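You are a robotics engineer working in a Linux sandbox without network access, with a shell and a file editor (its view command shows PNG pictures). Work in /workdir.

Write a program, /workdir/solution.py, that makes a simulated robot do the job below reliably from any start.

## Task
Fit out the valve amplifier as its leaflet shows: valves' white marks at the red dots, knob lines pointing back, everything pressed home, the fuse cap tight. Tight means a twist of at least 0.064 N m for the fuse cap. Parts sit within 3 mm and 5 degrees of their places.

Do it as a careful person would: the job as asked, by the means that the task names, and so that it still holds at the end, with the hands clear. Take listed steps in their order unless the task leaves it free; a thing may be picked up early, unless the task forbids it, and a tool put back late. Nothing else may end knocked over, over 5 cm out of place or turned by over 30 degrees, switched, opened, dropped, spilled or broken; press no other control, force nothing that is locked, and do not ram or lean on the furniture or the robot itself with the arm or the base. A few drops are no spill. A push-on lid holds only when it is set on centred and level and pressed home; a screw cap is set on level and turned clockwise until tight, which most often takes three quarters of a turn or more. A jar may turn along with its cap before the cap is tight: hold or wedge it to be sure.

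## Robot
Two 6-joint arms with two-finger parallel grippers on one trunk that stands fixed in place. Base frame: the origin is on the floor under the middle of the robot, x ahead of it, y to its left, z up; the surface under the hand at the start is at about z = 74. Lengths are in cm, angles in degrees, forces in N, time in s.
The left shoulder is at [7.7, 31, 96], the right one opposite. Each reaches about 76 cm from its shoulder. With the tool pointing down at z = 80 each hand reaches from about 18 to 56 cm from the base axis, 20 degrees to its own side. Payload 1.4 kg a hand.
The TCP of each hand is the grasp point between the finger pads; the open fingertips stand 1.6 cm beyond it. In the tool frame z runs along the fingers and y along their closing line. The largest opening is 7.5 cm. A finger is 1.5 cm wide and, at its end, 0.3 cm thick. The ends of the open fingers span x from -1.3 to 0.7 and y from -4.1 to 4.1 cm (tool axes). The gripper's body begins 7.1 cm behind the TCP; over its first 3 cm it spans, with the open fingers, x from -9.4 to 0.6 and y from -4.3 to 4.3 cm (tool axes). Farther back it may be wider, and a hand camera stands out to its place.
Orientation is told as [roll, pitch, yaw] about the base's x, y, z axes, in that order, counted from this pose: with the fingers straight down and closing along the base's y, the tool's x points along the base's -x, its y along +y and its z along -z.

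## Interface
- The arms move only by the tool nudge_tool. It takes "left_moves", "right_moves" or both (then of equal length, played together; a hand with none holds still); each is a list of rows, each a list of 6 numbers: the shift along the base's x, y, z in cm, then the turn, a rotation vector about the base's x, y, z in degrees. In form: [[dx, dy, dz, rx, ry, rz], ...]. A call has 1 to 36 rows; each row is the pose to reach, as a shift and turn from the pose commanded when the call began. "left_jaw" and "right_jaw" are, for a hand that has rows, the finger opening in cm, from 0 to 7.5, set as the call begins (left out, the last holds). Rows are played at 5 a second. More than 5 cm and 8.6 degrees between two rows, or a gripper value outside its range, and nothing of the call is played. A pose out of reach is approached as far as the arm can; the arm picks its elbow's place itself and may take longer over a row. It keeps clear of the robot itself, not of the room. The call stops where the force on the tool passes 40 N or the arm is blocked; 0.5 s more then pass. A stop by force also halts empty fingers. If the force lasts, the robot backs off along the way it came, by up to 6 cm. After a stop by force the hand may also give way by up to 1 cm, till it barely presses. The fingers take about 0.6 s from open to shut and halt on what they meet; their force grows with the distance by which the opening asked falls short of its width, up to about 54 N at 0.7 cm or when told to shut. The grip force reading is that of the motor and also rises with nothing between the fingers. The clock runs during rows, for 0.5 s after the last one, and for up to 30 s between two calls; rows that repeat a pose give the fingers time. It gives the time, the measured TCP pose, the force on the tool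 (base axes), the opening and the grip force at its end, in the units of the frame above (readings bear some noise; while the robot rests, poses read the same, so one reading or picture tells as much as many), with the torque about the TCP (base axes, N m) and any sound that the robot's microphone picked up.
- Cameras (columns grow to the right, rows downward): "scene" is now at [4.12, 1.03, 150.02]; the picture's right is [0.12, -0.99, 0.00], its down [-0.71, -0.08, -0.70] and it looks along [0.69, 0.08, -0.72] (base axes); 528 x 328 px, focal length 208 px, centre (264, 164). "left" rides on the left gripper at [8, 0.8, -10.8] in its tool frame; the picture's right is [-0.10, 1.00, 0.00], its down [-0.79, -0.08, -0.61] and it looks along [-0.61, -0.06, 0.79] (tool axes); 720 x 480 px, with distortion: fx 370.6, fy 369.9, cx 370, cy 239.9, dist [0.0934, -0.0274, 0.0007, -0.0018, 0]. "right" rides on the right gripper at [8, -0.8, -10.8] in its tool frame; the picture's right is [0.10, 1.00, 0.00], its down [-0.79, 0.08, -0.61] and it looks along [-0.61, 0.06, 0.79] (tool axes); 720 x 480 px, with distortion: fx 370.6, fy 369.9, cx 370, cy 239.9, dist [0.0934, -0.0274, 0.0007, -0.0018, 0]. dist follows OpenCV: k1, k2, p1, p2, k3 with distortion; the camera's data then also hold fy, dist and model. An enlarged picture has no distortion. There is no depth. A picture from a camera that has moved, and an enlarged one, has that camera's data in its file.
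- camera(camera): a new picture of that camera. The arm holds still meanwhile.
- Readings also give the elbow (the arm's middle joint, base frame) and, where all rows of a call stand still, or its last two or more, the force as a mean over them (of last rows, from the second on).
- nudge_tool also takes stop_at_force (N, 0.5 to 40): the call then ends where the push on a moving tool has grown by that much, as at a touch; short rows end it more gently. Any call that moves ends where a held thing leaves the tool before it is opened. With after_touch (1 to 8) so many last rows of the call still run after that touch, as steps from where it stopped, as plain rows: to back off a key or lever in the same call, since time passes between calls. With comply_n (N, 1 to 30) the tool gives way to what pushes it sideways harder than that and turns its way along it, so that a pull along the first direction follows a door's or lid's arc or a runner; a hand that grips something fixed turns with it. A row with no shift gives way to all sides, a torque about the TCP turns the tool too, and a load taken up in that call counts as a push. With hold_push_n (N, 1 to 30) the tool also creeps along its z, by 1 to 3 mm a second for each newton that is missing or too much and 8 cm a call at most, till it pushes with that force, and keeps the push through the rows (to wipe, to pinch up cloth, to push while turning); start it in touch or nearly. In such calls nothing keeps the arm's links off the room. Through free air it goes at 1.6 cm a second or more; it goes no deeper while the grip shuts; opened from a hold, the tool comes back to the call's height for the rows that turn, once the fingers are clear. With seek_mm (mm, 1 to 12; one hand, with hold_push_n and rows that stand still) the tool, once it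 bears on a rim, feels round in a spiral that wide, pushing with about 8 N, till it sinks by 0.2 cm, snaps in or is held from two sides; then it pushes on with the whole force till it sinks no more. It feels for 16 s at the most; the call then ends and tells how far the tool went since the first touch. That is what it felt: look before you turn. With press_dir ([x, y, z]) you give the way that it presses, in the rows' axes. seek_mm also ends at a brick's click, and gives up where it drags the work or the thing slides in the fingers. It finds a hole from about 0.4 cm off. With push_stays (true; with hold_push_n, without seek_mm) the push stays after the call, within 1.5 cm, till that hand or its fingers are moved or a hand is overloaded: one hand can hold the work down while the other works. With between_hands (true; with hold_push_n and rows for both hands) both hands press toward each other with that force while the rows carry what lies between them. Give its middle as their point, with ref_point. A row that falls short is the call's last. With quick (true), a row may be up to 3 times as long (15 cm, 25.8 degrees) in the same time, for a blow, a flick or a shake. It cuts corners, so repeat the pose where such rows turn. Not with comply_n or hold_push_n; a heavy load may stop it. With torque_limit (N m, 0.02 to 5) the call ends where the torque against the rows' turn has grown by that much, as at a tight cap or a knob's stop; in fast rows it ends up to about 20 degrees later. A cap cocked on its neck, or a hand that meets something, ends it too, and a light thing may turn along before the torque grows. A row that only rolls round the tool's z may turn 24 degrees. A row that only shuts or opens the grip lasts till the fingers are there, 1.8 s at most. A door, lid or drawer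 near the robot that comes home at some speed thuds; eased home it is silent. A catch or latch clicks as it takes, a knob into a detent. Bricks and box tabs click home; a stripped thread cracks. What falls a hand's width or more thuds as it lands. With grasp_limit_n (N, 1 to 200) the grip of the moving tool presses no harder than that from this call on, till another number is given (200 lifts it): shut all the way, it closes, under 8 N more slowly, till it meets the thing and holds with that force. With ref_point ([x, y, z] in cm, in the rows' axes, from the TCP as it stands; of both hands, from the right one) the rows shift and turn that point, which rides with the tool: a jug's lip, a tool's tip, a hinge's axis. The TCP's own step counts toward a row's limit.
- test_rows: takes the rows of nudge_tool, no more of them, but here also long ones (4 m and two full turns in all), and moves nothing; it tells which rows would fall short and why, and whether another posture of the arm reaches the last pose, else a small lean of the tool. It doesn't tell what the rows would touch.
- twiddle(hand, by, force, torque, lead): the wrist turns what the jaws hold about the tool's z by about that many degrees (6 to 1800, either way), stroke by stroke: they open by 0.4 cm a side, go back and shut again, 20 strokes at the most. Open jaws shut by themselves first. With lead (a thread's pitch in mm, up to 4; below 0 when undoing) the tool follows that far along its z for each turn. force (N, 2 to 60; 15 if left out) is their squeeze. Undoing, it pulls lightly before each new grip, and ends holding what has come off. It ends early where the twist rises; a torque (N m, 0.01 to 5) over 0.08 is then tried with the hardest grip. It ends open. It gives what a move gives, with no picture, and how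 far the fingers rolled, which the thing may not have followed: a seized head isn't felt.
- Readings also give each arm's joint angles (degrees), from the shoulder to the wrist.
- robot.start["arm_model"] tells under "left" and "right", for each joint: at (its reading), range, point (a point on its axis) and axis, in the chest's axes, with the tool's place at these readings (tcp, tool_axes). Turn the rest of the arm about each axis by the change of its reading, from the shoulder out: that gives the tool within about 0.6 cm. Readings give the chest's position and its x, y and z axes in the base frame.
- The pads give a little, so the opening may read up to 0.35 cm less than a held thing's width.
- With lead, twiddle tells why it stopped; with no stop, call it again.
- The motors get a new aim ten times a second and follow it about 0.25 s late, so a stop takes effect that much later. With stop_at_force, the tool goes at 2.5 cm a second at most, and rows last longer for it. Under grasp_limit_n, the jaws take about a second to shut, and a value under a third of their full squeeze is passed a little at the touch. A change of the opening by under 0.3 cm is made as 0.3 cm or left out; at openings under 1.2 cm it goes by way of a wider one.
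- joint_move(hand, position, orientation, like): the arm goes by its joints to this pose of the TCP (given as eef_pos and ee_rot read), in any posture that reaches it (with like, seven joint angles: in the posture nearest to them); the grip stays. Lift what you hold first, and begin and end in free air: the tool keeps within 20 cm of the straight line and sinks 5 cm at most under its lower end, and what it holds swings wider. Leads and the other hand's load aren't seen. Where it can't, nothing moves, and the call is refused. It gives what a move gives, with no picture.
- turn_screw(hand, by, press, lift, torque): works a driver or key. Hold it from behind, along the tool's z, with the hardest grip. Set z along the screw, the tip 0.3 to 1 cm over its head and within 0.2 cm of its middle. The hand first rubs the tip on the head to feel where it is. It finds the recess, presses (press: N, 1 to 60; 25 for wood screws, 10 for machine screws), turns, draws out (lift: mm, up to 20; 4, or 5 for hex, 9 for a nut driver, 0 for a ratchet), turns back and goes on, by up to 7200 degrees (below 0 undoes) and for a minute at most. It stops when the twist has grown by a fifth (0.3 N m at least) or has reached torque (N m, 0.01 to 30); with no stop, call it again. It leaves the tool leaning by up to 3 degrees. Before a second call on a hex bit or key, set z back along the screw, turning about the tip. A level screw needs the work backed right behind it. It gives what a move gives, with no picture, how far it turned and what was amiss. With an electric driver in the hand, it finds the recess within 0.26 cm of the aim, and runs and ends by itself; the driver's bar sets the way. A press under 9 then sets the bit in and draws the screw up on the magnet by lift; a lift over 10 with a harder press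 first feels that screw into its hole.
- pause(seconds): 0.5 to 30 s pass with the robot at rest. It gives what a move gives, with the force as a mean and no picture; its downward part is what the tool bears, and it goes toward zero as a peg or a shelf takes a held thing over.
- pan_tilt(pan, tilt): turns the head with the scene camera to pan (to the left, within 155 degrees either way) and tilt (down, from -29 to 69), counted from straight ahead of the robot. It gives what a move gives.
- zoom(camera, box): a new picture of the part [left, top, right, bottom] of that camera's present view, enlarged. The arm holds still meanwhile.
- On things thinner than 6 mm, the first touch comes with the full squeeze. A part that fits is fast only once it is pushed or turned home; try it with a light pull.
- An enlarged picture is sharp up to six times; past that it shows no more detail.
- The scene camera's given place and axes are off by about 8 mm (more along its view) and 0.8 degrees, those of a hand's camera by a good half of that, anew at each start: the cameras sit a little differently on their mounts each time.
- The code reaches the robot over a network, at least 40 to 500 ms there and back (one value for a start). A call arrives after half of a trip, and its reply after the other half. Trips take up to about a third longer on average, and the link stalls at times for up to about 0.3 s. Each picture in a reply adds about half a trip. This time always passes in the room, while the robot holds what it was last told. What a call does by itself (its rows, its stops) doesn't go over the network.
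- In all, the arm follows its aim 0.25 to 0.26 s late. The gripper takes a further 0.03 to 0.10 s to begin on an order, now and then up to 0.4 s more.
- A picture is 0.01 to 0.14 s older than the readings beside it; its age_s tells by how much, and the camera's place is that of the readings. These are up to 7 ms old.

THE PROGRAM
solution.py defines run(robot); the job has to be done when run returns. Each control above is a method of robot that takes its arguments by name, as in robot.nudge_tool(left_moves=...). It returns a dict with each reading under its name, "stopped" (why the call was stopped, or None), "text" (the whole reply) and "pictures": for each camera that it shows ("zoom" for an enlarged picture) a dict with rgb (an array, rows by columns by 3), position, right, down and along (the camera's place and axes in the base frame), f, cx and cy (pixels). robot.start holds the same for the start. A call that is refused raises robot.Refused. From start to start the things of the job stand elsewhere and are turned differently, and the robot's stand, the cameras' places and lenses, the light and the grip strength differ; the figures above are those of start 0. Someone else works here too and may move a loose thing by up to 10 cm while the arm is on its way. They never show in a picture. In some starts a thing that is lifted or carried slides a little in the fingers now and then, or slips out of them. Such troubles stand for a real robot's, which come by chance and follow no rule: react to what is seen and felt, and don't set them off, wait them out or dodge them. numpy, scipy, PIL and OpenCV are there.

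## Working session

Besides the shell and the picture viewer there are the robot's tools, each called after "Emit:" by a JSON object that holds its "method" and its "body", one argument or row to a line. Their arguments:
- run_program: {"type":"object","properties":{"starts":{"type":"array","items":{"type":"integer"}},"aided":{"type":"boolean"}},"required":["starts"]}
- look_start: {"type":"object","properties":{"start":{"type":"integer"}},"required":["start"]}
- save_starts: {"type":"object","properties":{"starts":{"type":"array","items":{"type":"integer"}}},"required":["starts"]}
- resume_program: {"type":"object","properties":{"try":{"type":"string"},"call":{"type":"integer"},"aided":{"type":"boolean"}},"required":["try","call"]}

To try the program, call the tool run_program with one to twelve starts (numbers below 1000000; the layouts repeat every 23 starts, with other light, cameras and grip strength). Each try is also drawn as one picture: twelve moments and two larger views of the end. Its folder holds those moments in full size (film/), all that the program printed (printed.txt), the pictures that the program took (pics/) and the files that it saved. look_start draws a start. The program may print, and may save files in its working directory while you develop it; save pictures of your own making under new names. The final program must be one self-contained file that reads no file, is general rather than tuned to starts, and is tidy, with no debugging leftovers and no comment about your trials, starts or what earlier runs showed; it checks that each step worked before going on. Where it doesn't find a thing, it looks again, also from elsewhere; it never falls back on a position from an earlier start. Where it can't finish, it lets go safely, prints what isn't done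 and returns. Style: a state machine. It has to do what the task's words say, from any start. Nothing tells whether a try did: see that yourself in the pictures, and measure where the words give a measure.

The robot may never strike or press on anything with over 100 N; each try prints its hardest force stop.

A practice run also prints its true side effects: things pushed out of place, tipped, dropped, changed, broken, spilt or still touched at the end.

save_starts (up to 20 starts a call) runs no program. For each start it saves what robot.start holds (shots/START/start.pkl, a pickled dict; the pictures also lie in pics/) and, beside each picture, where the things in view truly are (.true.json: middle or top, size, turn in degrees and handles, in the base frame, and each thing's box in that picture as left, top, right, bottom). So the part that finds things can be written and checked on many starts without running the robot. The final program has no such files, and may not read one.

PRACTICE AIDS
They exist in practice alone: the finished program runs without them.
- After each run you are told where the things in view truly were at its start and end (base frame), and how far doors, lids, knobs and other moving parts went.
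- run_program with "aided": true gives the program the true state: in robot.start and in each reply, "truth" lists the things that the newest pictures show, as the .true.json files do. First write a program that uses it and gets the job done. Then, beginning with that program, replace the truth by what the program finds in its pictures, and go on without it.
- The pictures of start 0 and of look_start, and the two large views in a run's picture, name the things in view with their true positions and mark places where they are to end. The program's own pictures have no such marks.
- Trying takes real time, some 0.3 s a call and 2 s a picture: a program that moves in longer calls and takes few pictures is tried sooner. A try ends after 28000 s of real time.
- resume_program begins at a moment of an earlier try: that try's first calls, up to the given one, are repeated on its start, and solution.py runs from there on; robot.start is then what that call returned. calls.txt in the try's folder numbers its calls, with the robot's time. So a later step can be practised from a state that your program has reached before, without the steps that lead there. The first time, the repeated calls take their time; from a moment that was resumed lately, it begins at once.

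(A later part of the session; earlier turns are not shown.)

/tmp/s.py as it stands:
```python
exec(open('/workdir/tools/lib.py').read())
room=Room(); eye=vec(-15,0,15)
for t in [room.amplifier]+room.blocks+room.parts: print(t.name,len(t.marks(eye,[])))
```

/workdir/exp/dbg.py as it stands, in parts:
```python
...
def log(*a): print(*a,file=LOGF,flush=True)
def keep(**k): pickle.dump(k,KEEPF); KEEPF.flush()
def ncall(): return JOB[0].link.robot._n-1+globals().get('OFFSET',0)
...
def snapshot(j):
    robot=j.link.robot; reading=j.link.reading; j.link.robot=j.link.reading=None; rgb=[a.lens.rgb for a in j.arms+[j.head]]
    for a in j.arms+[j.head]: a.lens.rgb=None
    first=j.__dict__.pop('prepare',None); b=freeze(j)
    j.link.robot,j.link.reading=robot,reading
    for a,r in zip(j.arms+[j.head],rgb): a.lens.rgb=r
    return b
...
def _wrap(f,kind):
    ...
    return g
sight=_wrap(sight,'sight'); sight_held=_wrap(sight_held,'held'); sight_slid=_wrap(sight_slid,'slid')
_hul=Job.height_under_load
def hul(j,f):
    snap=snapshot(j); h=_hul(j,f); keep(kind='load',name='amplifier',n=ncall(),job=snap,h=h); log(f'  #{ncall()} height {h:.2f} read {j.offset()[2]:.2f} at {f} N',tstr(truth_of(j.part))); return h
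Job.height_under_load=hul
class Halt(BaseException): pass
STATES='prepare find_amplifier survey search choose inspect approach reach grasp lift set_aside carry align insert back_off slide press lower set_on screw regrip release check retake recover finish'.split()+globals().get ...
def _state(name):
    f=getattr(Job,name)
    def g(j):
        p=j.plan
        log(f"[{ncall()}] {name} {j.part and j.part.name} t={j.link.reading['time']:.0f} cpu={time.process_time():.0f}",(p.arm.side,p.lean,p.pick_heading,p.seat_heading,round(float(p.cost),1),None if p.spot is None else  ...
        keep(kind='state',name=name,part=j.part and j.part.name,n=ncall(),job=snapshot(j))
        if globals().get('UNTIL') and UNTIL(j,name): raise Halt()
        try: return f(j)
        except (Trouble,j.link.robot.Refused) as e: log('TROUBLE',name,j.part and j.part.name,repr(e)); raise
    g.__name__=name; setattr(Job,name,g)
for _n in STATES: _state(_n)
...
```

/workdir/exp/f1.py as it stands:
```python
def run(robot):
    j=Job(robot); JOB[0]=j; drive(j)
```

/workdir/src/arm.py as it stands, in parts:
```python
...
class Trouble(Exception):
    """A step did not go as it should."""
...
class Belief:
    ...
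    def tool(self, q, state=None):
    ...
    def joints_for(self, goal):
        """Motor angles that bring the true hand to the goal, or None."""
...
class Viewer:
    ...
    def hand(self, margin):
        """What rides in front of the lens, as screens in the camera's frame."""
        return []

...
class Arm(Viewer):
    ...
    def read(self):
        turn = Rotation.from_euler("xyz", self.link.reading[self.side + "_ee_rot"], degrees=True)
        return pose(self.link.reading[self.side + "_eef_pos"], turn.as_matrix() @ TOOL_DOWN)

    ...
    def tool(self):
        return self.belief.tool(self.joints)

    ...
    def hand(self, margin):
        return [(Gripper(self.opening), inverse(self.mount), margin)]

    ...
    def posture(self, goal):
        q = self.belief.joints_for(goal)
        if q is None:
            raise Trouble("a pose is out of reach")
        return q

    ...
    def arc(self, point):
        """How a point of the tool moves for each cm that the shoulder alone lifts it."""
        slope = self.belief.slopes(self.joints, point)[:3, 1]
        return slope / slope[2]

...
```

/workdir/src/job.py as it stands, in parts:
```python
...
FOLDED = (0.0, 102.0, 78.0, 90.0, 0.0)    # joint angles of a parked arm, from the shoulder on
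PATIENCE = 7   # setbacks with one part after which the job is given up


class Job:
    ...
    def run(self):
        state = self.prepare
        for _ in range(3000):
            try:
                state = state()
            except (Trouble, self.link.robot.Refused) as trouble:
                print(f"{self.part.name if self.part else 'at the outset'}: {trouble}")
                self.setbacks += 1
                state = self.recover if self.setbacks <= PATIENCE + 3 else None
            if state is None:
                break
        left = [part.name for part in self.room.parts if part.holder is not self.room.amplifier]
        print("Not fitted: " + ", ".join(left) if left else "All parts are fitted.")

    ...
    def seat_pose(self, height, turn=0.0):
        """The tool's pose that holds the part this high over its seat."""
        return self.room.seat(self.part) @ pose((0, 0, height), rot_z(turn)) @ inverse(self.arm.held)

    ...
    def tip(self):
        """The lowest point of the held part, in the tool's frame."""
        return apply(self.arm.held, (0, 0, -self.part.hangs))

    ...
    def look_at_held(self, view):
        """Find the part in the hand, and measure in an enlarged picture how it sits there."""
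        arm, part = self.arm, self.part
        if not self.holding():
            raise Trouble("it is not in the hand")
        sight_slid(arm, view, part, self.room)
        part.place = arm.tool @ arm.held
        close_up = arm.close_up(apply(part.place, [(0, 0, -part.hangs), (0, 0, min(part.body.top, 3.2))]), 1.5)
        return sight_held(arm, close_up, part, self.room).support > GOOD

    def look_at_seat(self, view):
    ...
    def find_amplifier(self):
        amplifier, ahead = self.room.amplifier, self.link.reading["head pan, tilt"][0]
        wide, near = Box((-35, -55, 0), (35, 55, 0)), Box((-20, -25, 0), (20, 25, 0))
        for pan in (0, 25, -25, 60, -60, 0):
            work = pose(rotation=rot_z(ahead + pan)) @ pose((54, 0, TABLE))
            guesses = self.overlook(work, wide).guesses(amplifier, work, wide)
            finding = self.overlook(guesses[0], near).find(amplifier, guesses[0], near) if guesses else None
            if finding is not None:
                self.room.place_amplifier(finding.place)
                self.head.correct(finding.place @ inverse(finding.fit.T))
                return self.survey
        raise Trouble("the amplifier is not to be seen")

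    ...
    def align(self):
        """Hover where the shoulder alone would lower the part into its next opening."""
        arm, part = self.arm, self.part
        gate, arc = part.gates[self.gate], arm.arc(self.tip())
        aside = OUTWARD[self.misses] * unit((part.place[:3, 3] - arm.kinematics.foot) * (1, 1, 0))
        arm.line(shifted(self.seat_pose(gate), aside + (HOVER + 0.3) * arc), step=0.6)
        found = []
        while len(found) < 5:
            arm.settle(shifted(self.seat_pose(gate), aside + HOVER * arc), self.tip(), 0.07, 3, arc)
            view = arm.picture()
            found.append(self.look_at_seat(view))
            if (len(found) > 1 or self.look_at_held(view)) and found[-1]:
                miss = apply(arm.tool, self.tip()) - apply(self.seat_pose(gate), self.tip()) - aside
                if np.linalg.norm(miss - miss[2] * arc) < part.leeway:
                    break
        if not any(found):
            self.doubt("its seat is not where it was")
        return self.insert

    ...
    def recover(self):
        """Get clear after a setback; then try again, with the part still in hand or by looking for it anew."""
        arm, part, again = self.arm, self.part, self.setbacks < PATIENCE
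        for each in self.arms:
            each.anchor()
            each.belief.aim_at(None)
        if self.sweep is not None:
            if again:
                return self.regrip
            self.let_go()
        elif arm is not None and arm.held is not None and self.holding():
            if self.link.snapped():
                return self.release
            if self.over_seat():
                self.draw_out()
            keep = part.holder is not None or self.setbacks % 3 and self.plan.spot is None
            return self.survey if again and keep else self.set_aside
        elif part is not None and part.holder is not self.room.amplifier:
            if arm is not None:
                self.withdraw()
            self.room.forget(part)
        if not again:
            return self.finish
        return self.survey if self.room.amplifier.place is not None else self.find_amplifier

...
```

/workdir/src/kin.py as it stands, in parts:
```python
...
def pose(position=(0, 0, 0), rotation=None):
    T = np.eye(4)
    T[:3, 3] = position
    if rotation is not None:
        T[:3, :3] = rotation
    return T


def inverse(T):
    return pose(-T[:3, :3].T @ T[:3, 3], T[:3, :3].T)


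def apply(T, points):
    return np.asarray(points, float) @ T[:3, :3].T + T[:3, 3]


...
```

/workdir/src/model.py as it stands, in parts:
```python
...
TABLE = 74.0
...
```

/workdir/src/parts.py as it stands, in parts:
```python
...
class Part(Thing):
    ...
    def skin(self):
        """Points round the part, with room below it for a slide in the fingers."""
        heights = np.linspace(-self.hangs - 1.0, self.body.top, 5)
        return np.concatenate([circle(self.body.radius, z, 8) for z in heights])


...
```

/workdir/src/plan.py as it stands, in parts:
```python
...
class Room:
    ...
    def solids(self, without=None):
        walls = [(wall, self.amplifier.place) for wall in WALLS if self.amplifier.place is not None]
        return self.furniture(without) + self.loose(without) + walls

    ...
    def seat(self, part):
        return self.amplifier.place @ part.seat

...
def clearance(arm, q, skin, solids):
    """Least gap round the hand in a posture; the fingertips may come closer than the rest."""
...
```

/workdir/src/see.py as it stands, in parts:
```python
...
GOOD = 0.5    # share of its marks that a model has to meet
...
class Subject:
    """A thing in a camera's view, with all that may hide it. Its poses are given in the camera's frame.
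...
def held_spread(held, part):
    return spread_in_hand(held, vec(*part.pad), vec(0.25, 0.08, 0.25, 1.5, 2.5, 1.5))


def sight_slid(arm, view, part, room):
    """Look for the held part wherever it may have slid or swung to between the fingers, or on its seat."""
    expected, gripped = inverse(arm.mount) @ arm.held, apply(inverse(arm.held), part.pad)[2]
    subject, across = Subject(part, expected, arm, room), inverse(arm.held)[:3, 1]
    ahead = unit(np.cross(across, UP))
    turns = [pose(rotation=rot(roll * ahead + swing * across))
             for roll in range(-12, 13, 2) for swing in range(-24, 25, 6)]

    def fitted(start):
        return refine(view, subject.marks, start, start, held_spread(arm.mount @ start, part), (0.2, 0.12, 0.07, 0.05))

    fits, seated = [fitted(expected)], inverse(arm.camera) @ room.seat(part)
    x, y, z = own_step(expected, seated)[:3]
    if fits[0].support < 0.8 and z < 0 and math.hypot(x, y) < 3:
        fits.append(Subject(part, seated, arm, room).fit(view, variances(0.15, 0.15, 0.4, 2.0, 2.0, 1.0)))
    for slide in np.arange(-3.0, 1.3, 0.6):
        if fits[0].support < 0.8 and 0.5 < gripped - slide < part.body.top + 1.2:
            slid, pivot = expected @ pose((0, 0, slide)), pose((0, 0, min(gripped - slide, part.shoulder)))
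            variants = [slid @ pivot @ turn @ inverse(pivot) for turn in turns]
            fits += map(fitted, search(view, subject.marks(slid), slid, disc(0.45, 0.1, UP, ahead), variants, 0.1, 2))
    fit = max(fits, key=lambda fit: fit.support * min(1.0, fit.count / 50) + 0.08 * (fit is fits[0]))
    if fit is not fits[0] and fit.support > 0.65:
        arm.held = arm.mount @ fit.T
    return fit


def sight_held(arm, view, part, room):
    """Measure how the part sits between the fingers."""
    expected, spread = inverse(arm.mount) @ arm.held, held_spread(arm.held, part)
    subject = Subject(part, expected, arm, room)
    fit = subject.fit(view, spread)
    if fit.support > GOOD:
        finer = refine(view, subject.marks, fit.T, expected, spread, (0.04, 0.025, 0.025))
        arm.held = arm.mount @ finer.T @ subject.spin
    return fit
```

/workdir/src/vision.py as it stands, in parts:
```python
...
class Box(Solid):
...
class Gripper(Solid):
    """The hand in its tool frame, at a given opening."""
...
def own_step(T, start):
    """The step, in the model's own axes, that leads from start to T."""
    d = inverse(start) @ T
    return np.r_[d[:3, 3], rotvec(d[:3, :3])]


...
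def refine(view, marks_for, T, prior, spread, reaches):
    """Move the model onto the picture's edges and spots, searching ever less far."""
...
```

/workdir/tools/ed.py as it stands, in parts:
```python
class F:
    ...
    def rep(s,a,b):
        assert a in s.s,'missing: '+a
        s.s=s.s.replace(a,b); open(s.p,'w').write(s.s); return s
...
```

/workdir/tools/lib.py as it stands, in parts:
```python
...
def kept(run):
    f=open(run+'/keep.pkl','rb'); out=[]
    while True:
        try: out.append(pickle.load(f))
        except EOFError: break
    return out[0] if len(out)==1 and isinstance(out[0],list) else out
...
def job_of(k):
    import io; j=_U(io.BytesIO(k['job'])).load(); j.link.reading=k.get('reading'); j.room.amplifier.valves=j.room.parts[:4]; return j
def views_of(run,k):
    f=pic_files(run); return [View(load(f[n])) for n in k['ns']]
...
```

```bash
cd /workdir && cat > /tmp/e1.py <<'E'
exec(open('tools/ed.py').read())
f=F('src/see.py')
f.rep('''def sight_slid(arm, view, part, room):
    """Look for the held part wherever it may have slid or swung to between the fingers, or on its seat."""
''','''def sight_slid(arm, view, part, room):
    """Where the held part seems to have slid or swung to, between the fingers or onto its seat; None if nowhere."""
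''')
f.rep('''    fit = max(fits, key=lambda fit: fit.support * min(1.0, fit.count / 50) + 0.08 * (fit is fits[0]))
    if fit is not fits[0] and fit.support > 0.65:
        arm.held = arm.mount @ fit.T
    return fit


def sight_held(arm, view, part, room):
    """Measure how the part sits between the fingers."""
    expected, spread = inverse(arm.mount) @ arm.held, held_spread(arm.held, part)
    subject = Subject(part, expected, arm, room)
    fit = subject.fit(view, spread)
    if fit.support > GOOD:
        finer = refine(view, subject.marks, fit.T, expected, spread, (0.04, 0.025, 0.025))
        arm.held = arm.mount @ finer.T @ subject.spin
    return fit
''','''    enough = max(50, 0.55 * fits[0].count)
    fit = max(fits, key=lambda fit: fit.support * min(1.0, fit.count / enough) + 0.08 * (fit is fits[0]))
    return arm.mount @ fit.T if fit is not fits[0] and fit.support > 0.65 else None


def sight_held(arm, held, part, room):
    """Measure in an enlarged picture how the part sits between the fingers, from a guess: its support and its pose."""
    view = arm.close_up(apply(arm.tool @ held, [(0, 0, -part.hangs), (0, 0, min(part.body.top, 3.2))]), 1.5)
    expected, spread = inverse(arm.mount) @ held, held_spread(held, part)
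    subject = Subject(part, expected, arm, room)
    fit = subject.fit(view, spread)
    if fit.support > GOOD:
        held = arm.mount @ refine(view, subject.marks, fit.T, expected, spread, (0.04, 0.025, 0.025)).T @ subject.spin
    return fit.support, held
''')
f=F('src/job.py')
f.rep('''        """Find the part in the hand, and measure in an enlarged picture how it sits there."""
''','''        """Find how the part sits in the hand. If it seems to have slid, a closer look has to bear that out."""
''')
f.rep('''        sight_slid(arm, view, part, self.room)
        part.place = arm.tool @ arm.held
        close_up = arm.close_up(apply(part.place, [(0, 0, -part.hangs), (0, 0, min(part.body.top, 3.2))]), 1.5)
        return sight_held(arm, close_up, part, self.room).support > GOOD
''','''        slid = sight_slid(arm, view, part, self.room)
        support, held = sight_held(arm, arm.held, part, self.room)
        if slid is not None:
            rival, slid = sight_held(arm, slid, part, self.room)
            if rival > support - 0.06:
                support, held = rival, slid
        arm.held, part.place = held, arm.tool @ held
        return support > GOOD
''')
f.rep('''        gate, arc = part.gates[self.gate], arm.arc(self.tip())
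''','''        gate, arc = part.gates[self.gate], arm.arc(self.tip())
        if clearance(arm, arm.posture(self.seat_pose(0.0)), Gripper(arm.opening).skin(), self.room.solids(part)) < -0.5:
            raise Trouble("as it sits in the fingers, the hand has no room at its seat")
''')
f.rep('''            keep = part.holder is not None or self.setbacks % 3 and self.plan.spot is None
''','''            keep = self.setbacks % (3 if part.holder is None else 5) and self.plan.spot is None
''')
f=F('exp/dbg.py')
f.rep('''sight=_wrap(sight,'sight'); sight_held=_wrap(sight_held,'held'); sight_slid=_wrap(sight_slid,'slid')
''','''sight=_wrap(sight,'sight')
_slid,_held=sight_slid,sight_held
def sight_slid(arm,view,part,room):
    j=JOB[0]; snap=snapshot(j); h=_slid(arm,view,part,room)
    keep(kind='slid',name=part.name,ns=[view.n],side=arm.side,job=snap,reading={k:v for k,v in j.link.reading.items() if k!='pictures'},T=inverse(arm.mount)@(arm.held if h is None else h),support=1,count=0)
    if h is not None: log(f'  #{view.n} slid {part.name} 1.00/0 dheld={own_step(h,arm.held)}')
    return h
def sight_held(arm,held,part,room):
    j=JOB[0]; snap=snapshot(j); s,h=_held(arm,held,part,room)
    keep(kind='held',name=part.name,ns=[ncall()],side=arm.side,job=snap,reading={k:v for k,v in j.link.reading.items() if k!='pictures'},T=inverse(arm.mount)@h,support=s,count=0)
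    log(f'  #{ncall()} held {part.name} {s:.2f}/0 dheld={own_step(h,arm.held)} off={own_step(arm.tool@h,room.seat(part))}')
    return s,h
''')
E
python3 /tmp/e1.py && cat tools/ed.py && grep -n "look_at_held\|slid" src/job.py
```

```text
class F:
    def __init__(s,p): s.p='/workdir/'+p; s.s=open(s.p).read()
    def rep(s,a,b):
        assert a in s.s,'missing: '+a
        s.s=s.s.replace(a,b); open(s.p,'w').write(s.s); return s
    def between(s,a,b,new):
        i=s.s.index(a); k=s.s.index(b,i) if b else len(s.s); s.s=s.s[:i]+new+s.s[k:]; open(s.p,'w').write(s.s); return s
129:        """Whether the fingers are on the part, which may have slid to where it is thinner."""
140:    def look_at_held(self, view):
141:        """Find how the part sits in the hand. If it seems to have slid, a closer look has to bear that out."""
145:        slid = sight_slid(arm, view, part, self.room)
147:        if slid is not None:
148:            rival, slid = sight_held(arm, slid, part, self.room)
150:                support, held = rival, slid
328:        gap = HOVER if self.look_at_held(self.glance()) else 3.0
346:        if not self.look_at_held(view):
365:            if (len(found) > 1 or self.look_at_held(view)) and found[-1]:
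400:    def slide(self):
413:            seen = self.look_at_seat(view) & self.look_at_held(view)
421:        """Take the fuse as far down its bore as the fingers can; it slides the rest of the way."""
```

```bash
cd /workdir && cat > tools/arb.py <<'E'
exec(open('/workdir/tools/lib.py').read())
for run in sorted(glob.glob('runs/04[0159]*')+glob.glob('runs/05[01]*')):
    K=kept(run)
    for a,b in zip(K,K[1:]):
        if a['kind']=='slid' and b['kind']=='held':
            try: ja,jb=job_of(a),job_of(b)
            except Exception as e: continue
            d=own_step(jb.arm.held,ja.arm.held)
            if np.abs(d[:3]).max()<0.45: continue
            view=views_of(run,b)[0]; out=[]
            for j in (ja,jb):
                j.arm.close_up=lambda *x: view
                try: s,h=sight_held(j.arm,j.arm.held,j.part,j.room)
                except Exception as e: print(e); break
                out.append((s,h))
            else: print(run[5:],a['ns'][0],a['name'],d[:3],'old %.2f new %.2f'%(out[0][0],out[1][0]),own_step(out[0][1],out[1][1])[:5])
E
python3 tools/arb.py
```

```text
040_start70 47 rectifier [-0.15 -0.87 -1.49] old 0.35 new 0.79 [ 0.19  0.65  1.53  8.93 -1.38]
041_start100 311 shield [ 0.49 -0.09 -0.65] old 0.89 new 0.98 [-0.    0.    0.57  0.01  0.07]
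045_start101 265 shield [-0.04  0.04  0.76] old 0.92 new 0.96 [-0.    0.   -0.92  0.01  0.06]
049_start102 307 shield [ 0.78 -0.09  0.04] old 0.97 new 0.95 [-0.    0.    0.    0.01  0.07]
049_start109 325 shield [ 0.72 -0.23  0.65] old 0.94 new 0.97 [-0.01  0.   -0.67  0.06  0.11]
049_start110 268 shield [0.81 0.   0.  ] old 0.90 new 0.97 [-0.01 -0.   -0.1   0.    0.19]
049_start114 299 shield [-0.68  0.21 -0.16] old 0.97 new 0.96 [ 0.01 -0.   -0.   -0.04 -0.15]
049_start114 323 shield [ 0.83 -0.17  0.74] old 0.92 new 0.95 [-0.01  0.   -0.78  0.07  0.26]
050_start114 45 rectifier [ 0.36 -0.01 -0.88] old 0.85 new 0.83 [-0.01 -0.    0.01  0.12  0.01]
051_start125 290 shield [ 0.55 -0.12  0.03] old 0.96 new 0.95 [-0.    0.    0.    0.02  0.08]
051_start129 204 driver [-0.05 -0.01 -0.5 ] old 0.87 new 0.83 [-0.01 -0.    0.01 -0.13 -0.1 ]
051_start129 557 small knob [ 0.57 -0.03  0.32] old 0.94 new 0.94 [-0.    0.    0.    0.01  0.01]
051_start133 285 shield [-0.58  0.07  0.06] old 1.00 new 1.00 [ 0.   -0.   -0.   -0.01 -0.1 ]
051_start133 295 shield [-0.72 -0.01  0.05] old 0.98 new 0.97 [ 0.   -0.   -0.   -0.   -0.14]
051_start133 336 fuse [ 1.2  -0.16  1.13] old 0.92 new 0.64 [-1.48  0.16 -0.6   3.28 24.03]
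051_start133 362 fuse [-1.45  0.15 -0.67] old 0.63 new 0.96 [  1.14   0.04   1.14  -0.95 -23.23]
```

```bash
cd /workdir && sed -i 's/rival > support - 0.06/rival > support - 0.1/' src/job.py && cat > tools/clr.py <<'E'
exec(open('/workdir/tools/lib.py').read())
res=collections.defaultdict(list)
for run in sorted(glob.glob('runs/04[459]*')+glob.glob('runs/05[01]*')):
    for k in kept(run):
        if k['kind']=='held':
            try: j=job_of(k)
            except Exception: continue
            arm,part=j.arm,j.part
            arm.held=arm.mount@k['T']
            q=arm.belief.joints_for(j.seat_pose(0.0))
            if q is None: print(run,k['ns'],part.name,'unreachable'); continue
            res[part.name].append((round(float(clearance(arm,q,Gripper(arm.opening).skin(),j.room.solids(part))),2),run[5:],k['ns'][0]))
for n,v in res.items(): print(n,len(v),sorted(v)[:4])
E
python3 tools/clr.py
```

```text
rectifier 75 [(1.67, '045_start104', 61), (1.68, '045_start100', 55), (1.75, '045_start100', 49), (1.75, '049_start100', 56)]
output R 67 [(1.19, '051_start129', 105), (1.19, '051_start129', 123), (1.2, '051_start128', 133), (1.2, '051_start129', 99)]
output L 71 [(0.74, '051_start129', 152), (0.79, '051_start129', 156), (1.05, '051_start129', 173), (1.12, '049_start113', 171)]
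driver 64 [(1.12, '044_start105', 220), (1.23, '044_start105', 208), (1.27, '044_start80', 224), (1.29, '044_start80', 218)]
shield 134 [(0.47, '049_start111', 445), (0.52, '049_start111', 451), (0.53, '049_start111', 458), (0.54, '049_start114', 324)]
fuse 59 [(-1.46, '051_start133', 337), (0.22, '050_start109', 283), (0.22, '050_start109', 289), (0.25, '050_start133', 347)]
fuse cap 62 [(0.69, '049_start102', 388), (0.69, '049_start110', 337), (0.69, '049_start110', 341), (0.69, '050_start133', 381)]
small knob 70 [(-1.71, '049_start113', 548), (-1.3, '051_start136', 506), (0.67, '044_start80', 569), (0.68, '044_start80', 559)]
large knob 70 [(-1.47, '044_start105', 523), (0.33, '051_start125', 529), (0.54, '044_start106', 580), (0.7, '049_start102', 556)]
```

```bash
cd /workdir && grep -l "left the tool" runs/*/log.txt; for d in $(grep -l "left the tool" runs/04[5-9]*/log.txt runs/050*/log.txt); do n=$(grep -n "left the tool" $d | head -1 | cut -d: -f1); echo $d; grep "approach" <(head -$n $d) | tail -1 | cut -c1-150; sed -n "$((n-5)),$((n))p" $d | sed -E 's/tr=\[[^]]*\]//; s/ +/ /g' | cut -c1-170; done
```

```text
runs/024_start0/log.txt
runs/045_start98/log.txt
runs/049_start110/log.txt
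runs/050_start133/log.txt
runs/051_start128/log.txt
runs/045_start98/log.txt
[518] approach large knob t=804 cpu=82 ('right', 35, 10, 10, 1.1, None)
 #530 nudge1 t=822 p=[35.41 17.47 75.78] Fz=0 Mz=0.03 o=4.28/0.1 T(36.0, 17.2, 74.9)/42/0 
[530] grasp large knob t=822 cpu=83 
 #531 nudge8 t=825 p=[35.35 17.32 75.76] Fz=0 Mz=0.03 o=2.79/47.0 T(36.0, 17.2, 75.0)/42/0 
[531] lift large knob t=825 cpu=83 
 #532 nudge4 t=826 off=[-12.45 14.94 -5.02 -0.58 0.72 40.96] Fz=-2 Mz=0.05 o=2.79/46.0 T(35.8, 16.8, 75.3)/41/1 
 #533 nudge5 t=829 off=[-12.48 15.24 -0.67 -0.26 0.51 40.96] Fz=-0 Mz=0.03 o=0.0/0.0 T(34.9, 16.4, 74.9)/43/0 stopped in row 5 (right hand): the held thing left the tool;
runs/049_start110/log.txt
[473] approach large knob t=703 cpu=79 ('left', -27.5, -153, -153, 6.1, array([40.28, 16.62]))
 #481 sight large knob 0.85/270 dtool=[ 0.07 -0. -0. 0.03 -0.11 -0.03] at=[19.38 39.42 74.03] 96 d=[-0. 0. 0. 0.03] T(19.8, 38.2, 74.9)/96/0 0.1s
 #482 nudge1 t=717 p=[19.61 39.1 76.52] Fz=0 Mz=0.01 o=4.32/0.2 T(19.8, 38.2, 74.9)/96/0 
[482] grasp large knob t=717 cpu=79 
 #483 nudge8 t=720 p=[19.61 39.09 76.52] Fz=0 Mz=0.04 o=2.84/45.0 T(19.8, 38.2, 75.0)/96/0 
[483] lift large knob t=720 cpu=79 
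 #484 nudge14 t=722 off=[-7.16 9.54 -2.97 -0.4 0.07 51.09] Fz=-1 Mz=-0.05 o=0.0/25.8 T(21.0, 37.7, 74.9)/94/0 stopped in row 6 (left hand): the held thing left the tool; 
runs/050_start133/log.txt
[521] approach large knob t=704 cpu=85 ('left', -25, -150, -150, 6.4, array([42.67, 14.73]))
[530] grasp large knob t=717 cpu=86 
 #531 nudge8 t=720 p=[21.75 36.99 76.59] Fz=1 Mz=-0.02 o=2.83/45.3 T(19.9, 38.2, 75.0)/95/0 
[531] lift large knob t=720 cpu=86 
 #532 nudge15 t=723 off=[-7.46 7.88 0.86 -0.55 -0.03 50.74] Fz=-2 Mz=-0.04 o=2.83/44.7 T(21.7, 35.9, 81.3)/95/1 
[532] set_aside large knob t=723 cpu=86 
 #533 nudge17 t=725 off=[-6.07 1.57 2.17 -1.85 1.45 28.4 ] Fz=0 Mz=-0.02 o=0.0/4.1 T(24.7, 34.6, 74.9)/62/0 stopped in row 4 (left hand): the held thing left the tool; th
```

```bash
cd /workdir && cat > /tmp/e2.py <<'E'
exec(open('tools/ed.py').read())
f=F('src/job.py')
f.rep("except (Trouble, self.link.robot.Refused) as trouble:","except (Trouble, ValueError, self.link.robot.Refused) as trouble:")
f.rep('''PATIENCE = 7   # setbacks with one part after which the job is given up
''','''PATIENCE = 7   # setbacks with one part after which the job is given up
REACH = Box((20, -55, TABLE), (90, 55, TABLE))    # the stretch of table ahead of the head that the arms can work on
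''')
f.rep("wide, near = Box((-35, -55, 0), (35, 55, 0)), Box((-20, -25, 0), (20, 25, 0))","wide, near = Box(-REACH.half, REACH.half), Box((-20, -25, 0), (20, 25, 0))")
f.rep("@ pose((54, 0, TABLE))","@ pose(REACH.middle)")
f=F('exp/dbg.py')
f.rep("        except (Trouble,j.link.robot.Refused) as e: log('TROUBLE',name,j.part and j.part.name,repr(e)); raise","        except (Trouble,j.link.robot.Refused) as e: log('TROUBLE',name,j.part and j.part.name,repr(e)); raise\n        except ValueError: log('TROUBLE',traceback.format_exc()); raise")
E
python3 /tmp/e2.py && sed -n 1,148p src/vision.py && ./b.sh exp/f1.py
```

```text
# ------------------------------------------------------------------ solids

class Solid:
    """A shape between the corners low and high, which tells how far points lie outside it."""
    low = high = None

    def corners(self):
        return np.array(list(itertools.product(*zip(self.low, self.high))))


class Lathe(Solid):
    """A solid of revolution about z, given by (radius, height) corners from the bottom up."""

    def __init__(self, profile):
        self.r, self.z = np.array(profile, float).T
        self.radius, self.bottom, self.top = self.r.max(), self.z[0], self.z[-1]
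        self.low, self.high = vec(-self.radius, -self.radius, self.bottom), vec(self.radius, self.radius, self.top)

    def radius_at(self, z):
        return np.interp(z, self.z + np.arange(len(self.z)) * 1e-6, self.r)

    def distance(self, points):
        out = np.hypot(points[..., 0], points[..., 1]) - self.radius_at(points[..., 2])
        beyond = np.maximum(self.bottom - points[..., 2], points[..., 2] - self.top)
        return np.where((out > 0) & (beyond > 0), np.hypot(out, beyond), np.maximum(out, beyond))


class Box(Solid):
    def __init__(self, low, high):
        self.low, self.high = vec(*low), vec(*high)
        self.middle, self.half = (self.high + self.low) / 2, (self.high - self.low) / 2

    def distance(self, points):
        d = np.abs(points - self.middle) - self.half
        return np.linalg.norm(np.maximum(d, 0), axis=-1) + np.minimum(d.max(axis=-1), 0)

    def grid(self, step, height):
        x, y = np.meshgrid(*(np.arange(self.low[k], self.high[k], step) for k in (0, 1)))
        return np.c_[x.ravel(), y.ravel(), np.full(x.size, height)]


class Gripper(Solid):
    """The hand in its tool frame, at a given opening."""
    Z = vec(-6.0, -5.2, -4.6, -3.6, -2.8, -1.6, -0.5, 1.6)
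    BACK = vec(-9.7, -9.6, -7.5, -5.6, -4.7, -3.5, -2.6, -0.8)
    THICK = vec(2.6, 2.6, 2.6, 1.9, 1.5, 1.05, 0.7, 0.3)
    FRONT = 0.55

    def __init__(self, opening):
        self.gap = opening / 2
        wide = max(4.4, self.gap + 2.6, 5.5 - self.gap)
        self.rack = Box((-9.7, -wide, -8.5), (0.7, wide, -5.8))
        self.low, self.high = self.rack.low, vec(0.7, wide, self.Z[-1])

    def distance(self, points):
        x, y, z = points[..., 0], np.abs(points[..., 1]) - self.gap, points[..., 2]
        finger = np.maximum.reduce([x - self.FRONT, 0.75 * (np.interp(z, self.Z, self.BACK) - x), -y,
                                    y - np.interp(z, self.Z, self.THICK), z - self.Z[-1], self.Z[0] - z])
        return np.minimum(finger, self.rack.distance(points))

    def skin(self):
        """Points on the hand's surface: the fingers first, then rack, motor and camera."""
        fingers = []
        for z in np.linspace(self.Z[-1], self.Z[0], 12):
            back, thick = np.interp(z, self.Z, self.BACK), np.interp(z, self.Z, self.THICK)
            for x in np.linspace(back, self.FRONT, 2 + int((self.FRONT - back) / 1.5)):
                fingers += [(x, side * (self.gap + t), z) for side in (-1, 1) for t in (0, thick)]
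        wide = self.rack.half[1]
        body = [(x, y, z) for x in np.linspace(-9.7, 0.7, 7) for y in np.linspace(-wide, wide, 7)
                for z in (-5.8, -8.5)]
        body += [(-4.4 + 3.2 * math.cos(a), 3.2 * math.sin(a), z) for z in (-11, -13, -15, -17, -19, -21)
                 for a in np.arange(0, 6.28, 0.785)]
        body += [(x, 0, -11.5) for x in (0.5, 2, 3.5, 5, 6.5)]
        body += [(8.5 + 1.7 * math.cos(a), y, -11.8 + 1.7 * math.sin(a)) for y in (-2, 0, 2)
                 for a in np.arange(0, 6.28, 1.57)]
        return np.array(fingers + body)


def hidden(points, eye, solids):
    """Which points are screened from the eye by solids, each as (shape, pose, margin)."""
    screened = np.zeros(len(points), bool)
    for shape, place, margin in solids:
        back = inverse(place)
        start = apply(back, points)
        way = apply(back, eye) - start + 1e-9
        length = np.linalg.norm(way, axis=1)
        way /= length[:, None]
        first, last = (shape.low - margin - start) / way, (shape.high + margin - start) / way
        near = np.maximum(np.minimum(first, last).max(axis=1), 0.1)
        far = np.minimum(np.maximum(first, last).min(axis=1), length)
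        hit = (near < far) & ~screened
        if hit.any():
            steps = np.linspace(near[hit], far[hit], int(np.clip((far - near)[hit].max() / 0.13, 4, 70)), axis=1)
            screened[hit] = (shape.distance(start[hit, None] + way[hit, None] * steps[..., None]) < margin).any(axis=1)
    return screened


# ---------------------------------------------------------------- pictures

class View:
    """A picture with its lens; points are given in the camera's own frame."""

    def __init__(self, picture):
        self.rgb = np.asarray(picture["rgb"], np.float32)
        self.size = vec(self.rgb.shape[1], self.rgb.shape[0])
        self.focal = vec(picture["f"], picture.get("fy") or picture["f"])
        self.centre = vec(picture["cx"], picture["cy"]) - 0.5
        self.dist = np.array(picture.get("dist") if picture.get("dist") is not None else [0] * 5, float)
        u, _, vt = np.linalg.svd(np.array([picture["right"], picture["down"], picture["along"]], float).T)
        self.pose = pose(picture["position"], u @ vt)

    def project(self, points):
        depth = np.maximum(points[..., 2], 0.5)
        x, y = points[..., 0] / depth, points[..., 1] / depth
        if self.dist.any():
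            k1, k2, p1, p2, k3 = self.dist
            r = np.minimum(x * x + y * y, 2.0)
            gain = 1 + r * (k1 + r * (k2 + r * k3))
            x, y = (x * gain + 2 * p1 * x * y + p2 * (r + 2 * x * x),
                    y * gain + 2 * p2 * x * y + p1 * (r + 2 * y * y))
        return np.stack([x, y], axis=-1) * self.focal + self.centre

    def contains(self, pixels, border=3):
        return ((pixels > border) & (pixels < self.size - 1 - border)).all(axis=-1)

    def sample(self, pixels, image=None):
        """Colours (or values of another image of this size) at the pixels."""
        image = self.rgb if image is None else image
        flat = np.asarray(pixels, np.float32).reshape(-1, 2)
        padded = np.resize(flat, (-(-len(flat) // 1024), 1024, 2))
        values = cv2.remap(image, padded, None, cv2.INTER_LINEAR, borderMode=cv2.BORDER_REPLICATE)
        return values.reshape((-1,) + image.shape[2:])[:len(flat)].reshape(pixels.shape[:-1] + image.shape[2:])


# ------------------------------------------------- fitting models to pictures

class Marks:
    """Points of a model: on edges (with their tangents) or the middles of small dark spots."""

    def __init__(self, points=(), tangents=(), spot=0.0):
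        self.points = np.array(points, float).reshape(-1, 3)
        self.tangents = np.broadcast_to(np.array(tangents, float).reshape(-1, 3), self.points.shape)
        self.spot = np.broadcast_to(np.array(spot, float), len(self.points))

    def __add__(self, other):
        return Marks(np.r_[self.points, other.points], np.r_[self.tangents, other.tangents],
                     np.r_[self.spot, other.spot])
```

Emit:
{"method": "run_program", "body": {
  "starts": [118,119,122,126,120,121,123,124],
  "aided": true
}}

```text
start 118: the program ran to its end; ended at 728 s after 544 calls; force stops 0; side effects: none; picture: runs/052_start118/film.png
truly, at the start (base frame, cm): small driver valve middle [45.4, -24.7, 79.0], turned -53.0 degrees; black output valve middle [46.4, -17.5, 79.9], turned -68.0 degrees; black output valve middle [52.6, -25.6, 79.9], turned -138.0 degrees; red rectifier valve middle [53.5, -18.5, 79.6], turned -118.0 degrees; valve shield middle [61.5, 25.5, 78.8], turned -95.0 degrees; fuse cap middle [55.1, 27.5, 75.1], turned -61.0 degrees; large knob middle [43.8, 20.9, 74.9], turned -38.0 degrees; small knob middle [49.6, -35.7, 74.9], turned -164.0 degrees; black key middle [48.2, 34.0, 75.3], turned -89.0 degrees; white high c key middle [50.7, 44.4, 74.8], turned -91.0 degrees; white f key middle [50.7, 39.0, 74.8], turned -91.0 degrees; white d key middle [50.7, 49.8, 74.8], turned -92.0 degrees; white a key middle [50.7, 55.2, 74.8], turned -92.0 degrees; black key middle [60.0, 34.0, 75.3], turned -88.0 degrees; valve block middle [49.5, -21.6, 75.0], turned -98.0 degrees; fuse block middle [54.0, 21.7, 74.8], turned -86.0 degrees
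truly, at the end (base frame, cm): black output valve middle [53.8, -1.1, 84.9], turned -90.0 degrees; black output valve middle [53.8, 4.7, 84.9], turned -90.0 degrees; red rectifier valve middle [53.8, -6.9, 84.6], turned -90.0 degrees; valve shield middle [53.8, 10.8, 84.0], turned -110.0 degrees; fuse cap middle [48.0, -6.5, 81.6], turned -67.0 degrees; large knob middle [48.0, 2.0, 80.4], turned -91.0 degrees; small knob middle [48.0, 8.2, 80.4], turned -89.0 degrees; black key middle [48.2, 34.0, 75.3], turned -89.0 degrees; white f key middle [50.7, 39.0, 74.8], turned -91.0 degrees; white high c key middle [50.7, 44.4, 74.8], turned -91.0 degrees; white d key middle [50.7, 49.8, 74.8], turned -92.0 degrees; white a key middle [50.7, 55.2, 74.8], turned -92.0 degrees; valve block middle [49.3, -21.6, 75.0], turned -98.0 degrees; fuse block middle [53.8, 21.8, 74.8], turned -87.0 degrees; black key middle [60.0, 34.0, 75.3], turned -88.0 degrees
All parts are fitted.

start 119: the program ran to its end; ended at 735 s after 532 calls; force stops 0; side effects: none; picture: runs/052_start119/film.png
truly, at the start (base frame, cm): small driver valve middle [52.9, -26.5, 79.0], turned -36.0 degrees; black output valve middle [51.8, -19.4, 79.9], turned -51.0 degrees; black output valve middle [60.0, -25.4, 79.9], turned -121.0 degrees; red rectifier valve middle [58.9, -18.3, 79.6], turned -101.0 degrees; valve shield middle [62.4, 21.6, 78.8], turned -106.0 degrees; fuse cap middle [35.5, 20.9, 75.1], turned -111.0 degrees; large knob middle [41.4, 12.5, 74.9], turned -23.0 degrees; small knob middle [42.7, -26.0, 74.9], turned -137.0 degrees; black key middle [48.2, 34.0, 75.3], turned -89.0 degrees; white high c key middle [50.7, 44.4, 74.8], turned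 -91.0 degrees; white f key middle [50.7, 39.0, 74.8], turned -91.0 degrees; white d key middle [50.7, 49.8, 74.8], turned -92.0 degrees; white a key middle [50.7, 55.2, 74.8], turned -92.0 degrees; fuse block middle [55.3, 26.6, 74.8], turned -67.0 degrees; black key middle [60.0, 34.0, 75.3], turned -88.0 degrees
truly, at the end (base frame, cm): black output valve middle [53.8, -1.1, 84.9], turned -90.0 degrees; black output valve middle [53.8, 4.7, 84.9], turned -90.0 degrees; red rectifier valve middle [53.8, -6.9, 84.6], turned -90.0 degrees; valve shield middle [53.8, 10.8, 84.0], turned -101.0 degrees; fuse cap middle [48.0, -6.5, 81.6], turned -161.0 degrees; large knob middle [48.0, 2.0, 80.4], turned -93.0 degrees; small knob middle [48.0, 8.2, 80.4], turned -93.0 degrees; black key middle [48.2, 34.0, 75.3], turned -89.0 degrees; white f key middle [50.7, 39.0, 74.8], turned -91.0 degrees; white high c key middle [50.7, 44.4, 74.8], turned -91.0 degrees; white d key middle [50.7, 49.8, 74.8], turned -92.0 degrees; white a key middle [50.7, 55.2, 74.8], turned -92.0 degrees; fuse block middle [55.1, 26.6, 74.8], turned -67.0 degrees; valve block middle [55.8, -22.4, 75.0], turned -81.0 degrees; black key middle [60.0, 34.0, 75.3], turned -88.0 degrees
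small knob: it is not where it was
All parts are fitted.

start 122: the program ran to its end; ended at 736 s after 549 calls; force stops 0; side effects: none; picture: runs/052_start122/film.png
truly, at the start (base frame, cm): small driver valve middle [49.7, -24.4, 79.0], turned -33.0 degrees; black output valve middle [48.2, -17.4, 79.9], turned -48.0 degrees; black output valve middle [56.7, -22.9, 79.9], turned -118.0 degrees; red rectifier valve middle [55.3, -15.9, 79.6], turned -98.0 degrees; valve shield middle [62.3, 22.7, 78.8], turned -126.0 degrees; fuse cap middle [48.4, 21.3, 75.1], turned -113.0 degrees; large knob middle [42.6, 21.0, 74.9], turned -16.0 degrees; small knob middle [38.4, -28.9, 74.9], turned -125.0 degrees; white d key middle [50.7, 49.8, 74.8], turned -92.0 degrees; white high c key middle [50.7, 44.4, 74.8], turned -91.0 degrees; black key middle [48.2, 34.0, 75.3], turned -89.0 degrees; white f key middle [50.7, 39.0, 74.8], turned -91.0 degrees; white a key middle [50.7, 55.2, 74.8], turned -92.0 degrees; black key middle [60.0, 34.0, 75.3], turned -88.0 degrees; fuse block middle [54.8, 21.0, 74.8], turned -92.0 degrees
truly, at the end (base frame, cm): black output valve middle [53.8, -1.1, 84.9], turned -90.0 degrees; black output valve middle [53.8, 4.7, 84.9], turned -90.0 degrees; red rectifier valve middle [53.8, -6.9, 84.6], turned -90.0 degrees; valve shield middle [53.8, 10.8, 84.0], turned -120.0 degrees; fuse cap middle [48.0, -6.5, 81.6], turned -118.0 degrees; large knob middle [48.0, 2.0, 80.4], turned -90.0 degrees; small knob middle [48.0, 8.2, 80.4], turned -90.0 degrees; black key middle [48.2, 34.0, 75.3], turned -89.0 degrees; white high c key middle [50.7, 44.4, 74.8], turned -91.0 degrees; white f key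 middle [50.7, 39.0, 74.8], turned -91.0 degrees; white d key middle [50.7, 49.8, 74.8], turned -92.0 degrees; white a key middle [50.7, 55.2, 74.8], turned -92.0 degrees; valve block middle [52.4, -20.2, 75.0], turned -78.0 degrees; black key middle [60.0, 34.0, 75.3], turned -88.0 degrees
All parts are fitted.

start 126: the program ran to its end; ended at 832 s after 624 calls; force stops 0; side effects: none; picture: runs/052_start126/film.png
truly, at the start (base frame, cm): black output valve middle [19.8, -43.6, 79.9], turned -111.0 degrees; red rectifier valve middle [24.4, -49.2, 79.6], turned -161.0 degrees; valve shield middle [61.6, -30.3, 78.8], turned -126.0 degrees; fuse cap middle [51.9, -15.2, 75.1], turned -129.0 degrees; large knob middle [41.4, -13.2, 74.9], turned -59.0 degrees; small knob middle [28.4, -55.1, 74.9], turned 172.0 degrees; valve amplifier middle [39.6, -36.8, 79.7], turned -135.0 degrees; valve block middle [19.3, -48.7, 75.0], turned -141.0 degrees; amplifier leaflet middle [48.7, -63.6, 87.3], turned -136.0 degrees; fuse block middle [52.3, -23.9, 74.8], turned -112.0 degrees; black key middle [58.1, -10.0, 75.3], turned -134.0 degrees; white f key middle [63.4, -8.3, 74.8], turned -136.0 degrees
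truly, at the end (base frame, cm): black output valve middle [37.3, -38.8, 84.9], turned -135.0 degrees; black output valve middle [41.4, -34.7, 84.9], turned -135.0 degrees; red rectifier valve middle [33.1, -42.9, 84.6], turned -135.0 degrees; valve shield middle [45.7, -30.4, 84.0], turned -138.0 degrees; fuse cap middle [29.3, -38.5, 81.6], turned 146.0 degrees; large knob middle [35.4, -32.5, 80.4], turned -137.0 degrees; small knob middle [39.7, -28.1, 80.4], turned -135.0 degrees; valve block middle [19.3, -48.6, 75.0], turned -141.0 degrees; valve amplifier middle [39.6, -36.8, 79.7], turned -135.0 degrees; amplifier leaflet middle [48.7, -63.6, 87.3], turned -136.0 degrees
fuse cap: it is not where it was
All parts are fitted.

start 120: the program ran to its end; ended at 734 s after 541 calls; force stops 0; side effects: none; picture: runs/052_start120/film.png
truly, at the start (base frame, cm): small driver valve middle [47.3, -26.0, 79.0], turned -49.0 degrees; black output valve middle [47.8, -18.8, 79.9], turned -64.0 degrees; black output valve middle [54.5, -26.5, 79.9], turned -134.0 degrees; red rectifier valve middle [55.0, -19.3, 79.6], turned -114.0 degrees; valve shield middle [68.3, 20.1, 78.8], turned -76.0 degrees; fuse cap middle [53.7, 29.4, 75.1], turned -83.0 degrees; large knob middle [36.3, 10.3, 74.9], turned -39.0 degrees; small knob middle [57.4, -34.3, 74.9], turned -157.0 degrees; black key middle [48.2, 34.0, 75.3], turned -89.0 degrees; white high c key middle [50.7, 44.4, 74.8], turned -91.0 degrees; white d key middle [50.7, 49.8, 74.8], turned -92.0 degrees; white f key middle [50.7, 39.0, 74.8], turned -91.0 degrees; white a key middle [50.7, 55.2, 74.8], turned -92.0 degrees; valve block middle [51.2, -22.7, 75.0], turned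 -94.0 degrees; black key middle [60.0, 34.0, 75.3], turned -88.0 degrees; fuse block middle [53.6, 21.3, 74.8], turned -94.0 degrees
truly, at the end (base frame, cm): black output valve middle [53.8, -1.1, 84.9], turned -90.0 degrees; black output valve middle [53.8, 4.7, 84.9], turned -90.0 degrees; red rectifier valve middle [53.8, -6.9, 84.6], turned -90.0 degrees; valve shield middle [53.8, 10.8, 84.0], turned -70.0 degrees; fuse cap middle [48.0, -6.5, 81.6], turned -104.0 degrees; large knob middle [48.0, 2.0, 80.4], turned -89.0 degrees; small knob middle [48.0, 8.2, 80.4], turned -90.0 degrees; black key middle [48.2, 34.0, 75.3], turned -89.0 degrees; white f key middle [50.7, 39.0, 74.8], turned -91.0 degrees; white high c key middle [50.7, 44.4, 74.8], turned -91.0 degrees; white d key middle [50.7, 49.8, 74.8], turned -92.0 degrees; white a key middle [50.7, 55.2, 74.8], turned -92.0 degrees; valve block middle [51.0, -22.7, 75.0], turned -94.0 degrees; black key middle [60.0, 34.0, 75.3], turned -88.0 degrees; fuse block middle [53.5, 21.2, 74.8], turned -94.0 degrees
All parts are fitted.

start 121: the program ran to its end; ended at 810 s after 563 calls; force stops 0; side effects: none; picture: runs/052_start121/film.png
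truly, at the start (base frame, cm): small driver valve middle [48.1, -26.2, 79.0], turned -46.0 degrees; black output valve middle [48.2, -19.0, 79.9], turned -61.0 degrees; black output valve middle [55.3, -26.3, 79.9], turned -131.0 degrees; red rectifier valve middle [55.4, -19.1, 79.6], turned -111.0 degrees; valve shield middle [63.0, 22.0, 78.8], turned -56.0 degrees; fuse cap middle [43.0, 20.0, 75.1], turned -118.0 degrees; large knob middle [36.0, 17.2, 74.9], turned -48.0 degrees; small knob middle [36.0, -23.1, 74.9], turned -107.0 degrees; black key middle [48.2, 34.0, 75.3], turned -89.0 degrees; white high c key middle [50.7, 44.4, 74.8], turned -91.0 degrees; white f key middle [50.7, 39.0, 74.8], turned -91.0 degrees; white d key middle [50.7, 49.8, 74.8], turned -92.0 degrees; white a key middle [50.7, 55.2, 74.8], turned -92.0 degrees; black key middle [60.0, 34.0, 75.3], turned -88.0 degrees; valve block middle [51.7, -22.6, 75.0], turned -91.0 degrees; fuse block middle [52.0, 20.1, 74.8], turned -88.0 degrees
truly, at the end (base frame, cm): black output valve middle [53.8, -1.1, 84.9], turned -90.0 degrees; black output valve middle [53.8, 4.7, 84.9], turned -90.0 degrees; red rectifier valve middle [53.8, -6.9, 84.6], turned -90.0 degrees; valve shield middle [53.8, 10.8, 84.0], turned -53.0 degrees; fuse cap middle [48.0, -6.5, 81.6], turned -123.0 degrees; large knob middle [48.0, 2.0, 80.4], turned -89.0 degrees; small knob middle [48.0, 8.2, 80.4], turned -94.0 degrees; black key middle [48.2, 34.0, 75.3], turned -89.0 degrees; white f key middle [50.7, 39.0, 74.8], turned -91.0 degrees; white high c key middle [50.7, 44.4, 74.8], turned -91.0 degrees; white d key middle [50.7, 49.8, 74.8], turned -92.0 degrees; white a key middle [50.7, 55.2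, 74.8], turned -92.0 degrees; valve block middle [51.6, -22.6, 75.0], turned -91.0 degrees; fuse block middle [52.0, 20.2, 74.8], turned -87.0 degrees; black key middle [60.0, 34.0, 75.3], turned -88.0 degrees
All parts are fitted.

start 123: the program ran to its end; ended at 894 s after 570 calls; force stops 0; side effects: none; picture: runs/052_start123/film.png
truly, at the start (base frame, cm): small driver valve middle [39.4, -22.9, 79.0], turned -64.0 degrees; black output valve middle [41.8, -16.1, 79.9], turned -79.0 degrees; black output valve middle [46.2, -25.3, 79.9], turned -149.0 degrees; red rectifier valve middle [48.6, -18.5, 79.6], turned -129.0 degrees; valve shield middle [63.6, 20.5, 78.8], turned -89.0 degrees; fuse cap middle [40.5, 25.4, 75.1], turned -64.0 degrees; large knob middle [41.4, 18.9, 74.9], turned -8.0 degrees; black key middle [48.2, 34.0, 75.3], turned -89.0 degrees; white high c key middle [50.7, 44.4, 74.8], turned -91.0 degrees; white d key middle [50.7, 49.8, 74.8], turned -92.0 degrees; white f key middle [50.7, 39.0, 74.8], turned -91.0 degrees; white a key middle [50.7, 55.2, 74.8], turned -92.0 degrees; valve block middle [44.0, -20.7, 75.0], turned -109.0 degrees; black key middle [60.0, 34.0, 75.3], turned -88.0 degrees; fuse block middle [57.7, 24.7, 74.8], turned -91.0 degrees
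truly, at the end (base frame, cm): black output valve middle [53.8, -1.1, 84.9], turned -90.0 degrees; black output valve middle [53.8, 4.7, 84.9], turned -90.0 degrees; red rectifier valve middle [53.8, -6.9, 84.6], turned -90.0 degrees; valve shield middle [53.8, 10.8, 84.0], turned -84.0 degrees; fuse cap middle [48.0, -6.5, 81.6], turned -69.0 degrees; large knob middle [48.0, 2.0, 80.4], turned -91.0 degrees; small knob middle [48.0, 8.2, 80.4], turned -90.0 degrees; black key middle [48.2, 34.0, 75.3], turned -89.0 degrees; white f key middle [50.7, 39.0, 74.8], turned -91.0 degrees; white high c key middle [50.7, 44.4, 74.8], turned -91.0 degrees; white d key middle [50.7, 49.8, 74.8], turned -92.0 degrees; white a key middle [50.7, 55.2, 74.8], turned -92.0 degrees; valve block middle [43.9, -20.6, 75.0], turned -110.0 degrees; black key middle [60.0, 34.0, 75.3], turned -88.0 degrees; fuse block middle [57.5, 24.7, 74.8], turned -91.0 degrees
All parts are fitted.

start 124: the program ran to its end; ended at 827 s after 560 calls; force stops 0; side effects: none; picture: runs/052_start124/film.png
truly, at the start (base frame, cm): small driver valve middle [46.1, -26.6, 79.0], turned -44.0 degrees; black output valve middle [45.9, -19.4, 79.9], turned -59.0 degrees; black output valve middle [53.3, -26.4, 79.9], turned -129.0 degrees; red rectifier valve middle [53.1, -19.2, 79.6], turned -109.0 degrees; fuse cap middle [46.0, 27.8, 75.1], turned -72.0 degrees; large knob middle [44.6, 21.4, 74.9], turned -56.0 degrees; small knob middle [38.9, -28.9, 74.9], turned -154.0 degrees; valve amplifier middle [54.0, 2.0, 79.7], turned -90.0 degrees; valve block middle [49.6, -22.9, 75.0], turned -89.0 degrees; black key middle [48.2, 34.0, 75.3], turned -89.0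 degrees; fuse block middle [58.4, 25.4, 74.8], turned -97.0 degrees
truly, at the end (base frame, cm): black output valve middle [53.8, -1.1, 84.9], turned -90.0 degrees; black output valve middle [53.8, 4.7, 84.9], turned -90.0 degrees; red rectifier valve middle [53.8, -6.9, 84.6], turned -90.0 degrees; valve shield middle [53.8, 10.8, 84.0], turned -79.0 degrees; fuse cap middle [48.0, -6.5, 81.6], turned -92.0 degrees; large knob middle [48.0, 2.0, 80.4], turned -91.0 degrees; small knob middle [48.0, 8.2, 80.4], turned -89.0 degrees; black key middle [48.2, 34.0, 75.3], turned -89.0 degrees; white f key middle [50.7, 39.0, 74.8], turned -91.0 degrees; white high c key middle [50.7, 44.4, 74.8], turned -91.0 degrees; white d key middle [50.7, 49.8, 74.8], turned -92.0 degrees; white a key middle [50.7, 55.2, 74.8], turned -92.0 degrees; valve block middle [49.4, -22.9, 75.0], turned -89.0 degrees; black key middle [60.0, 34.0, 75.3], turned -88.0 degrees
All parts are fitted.
```

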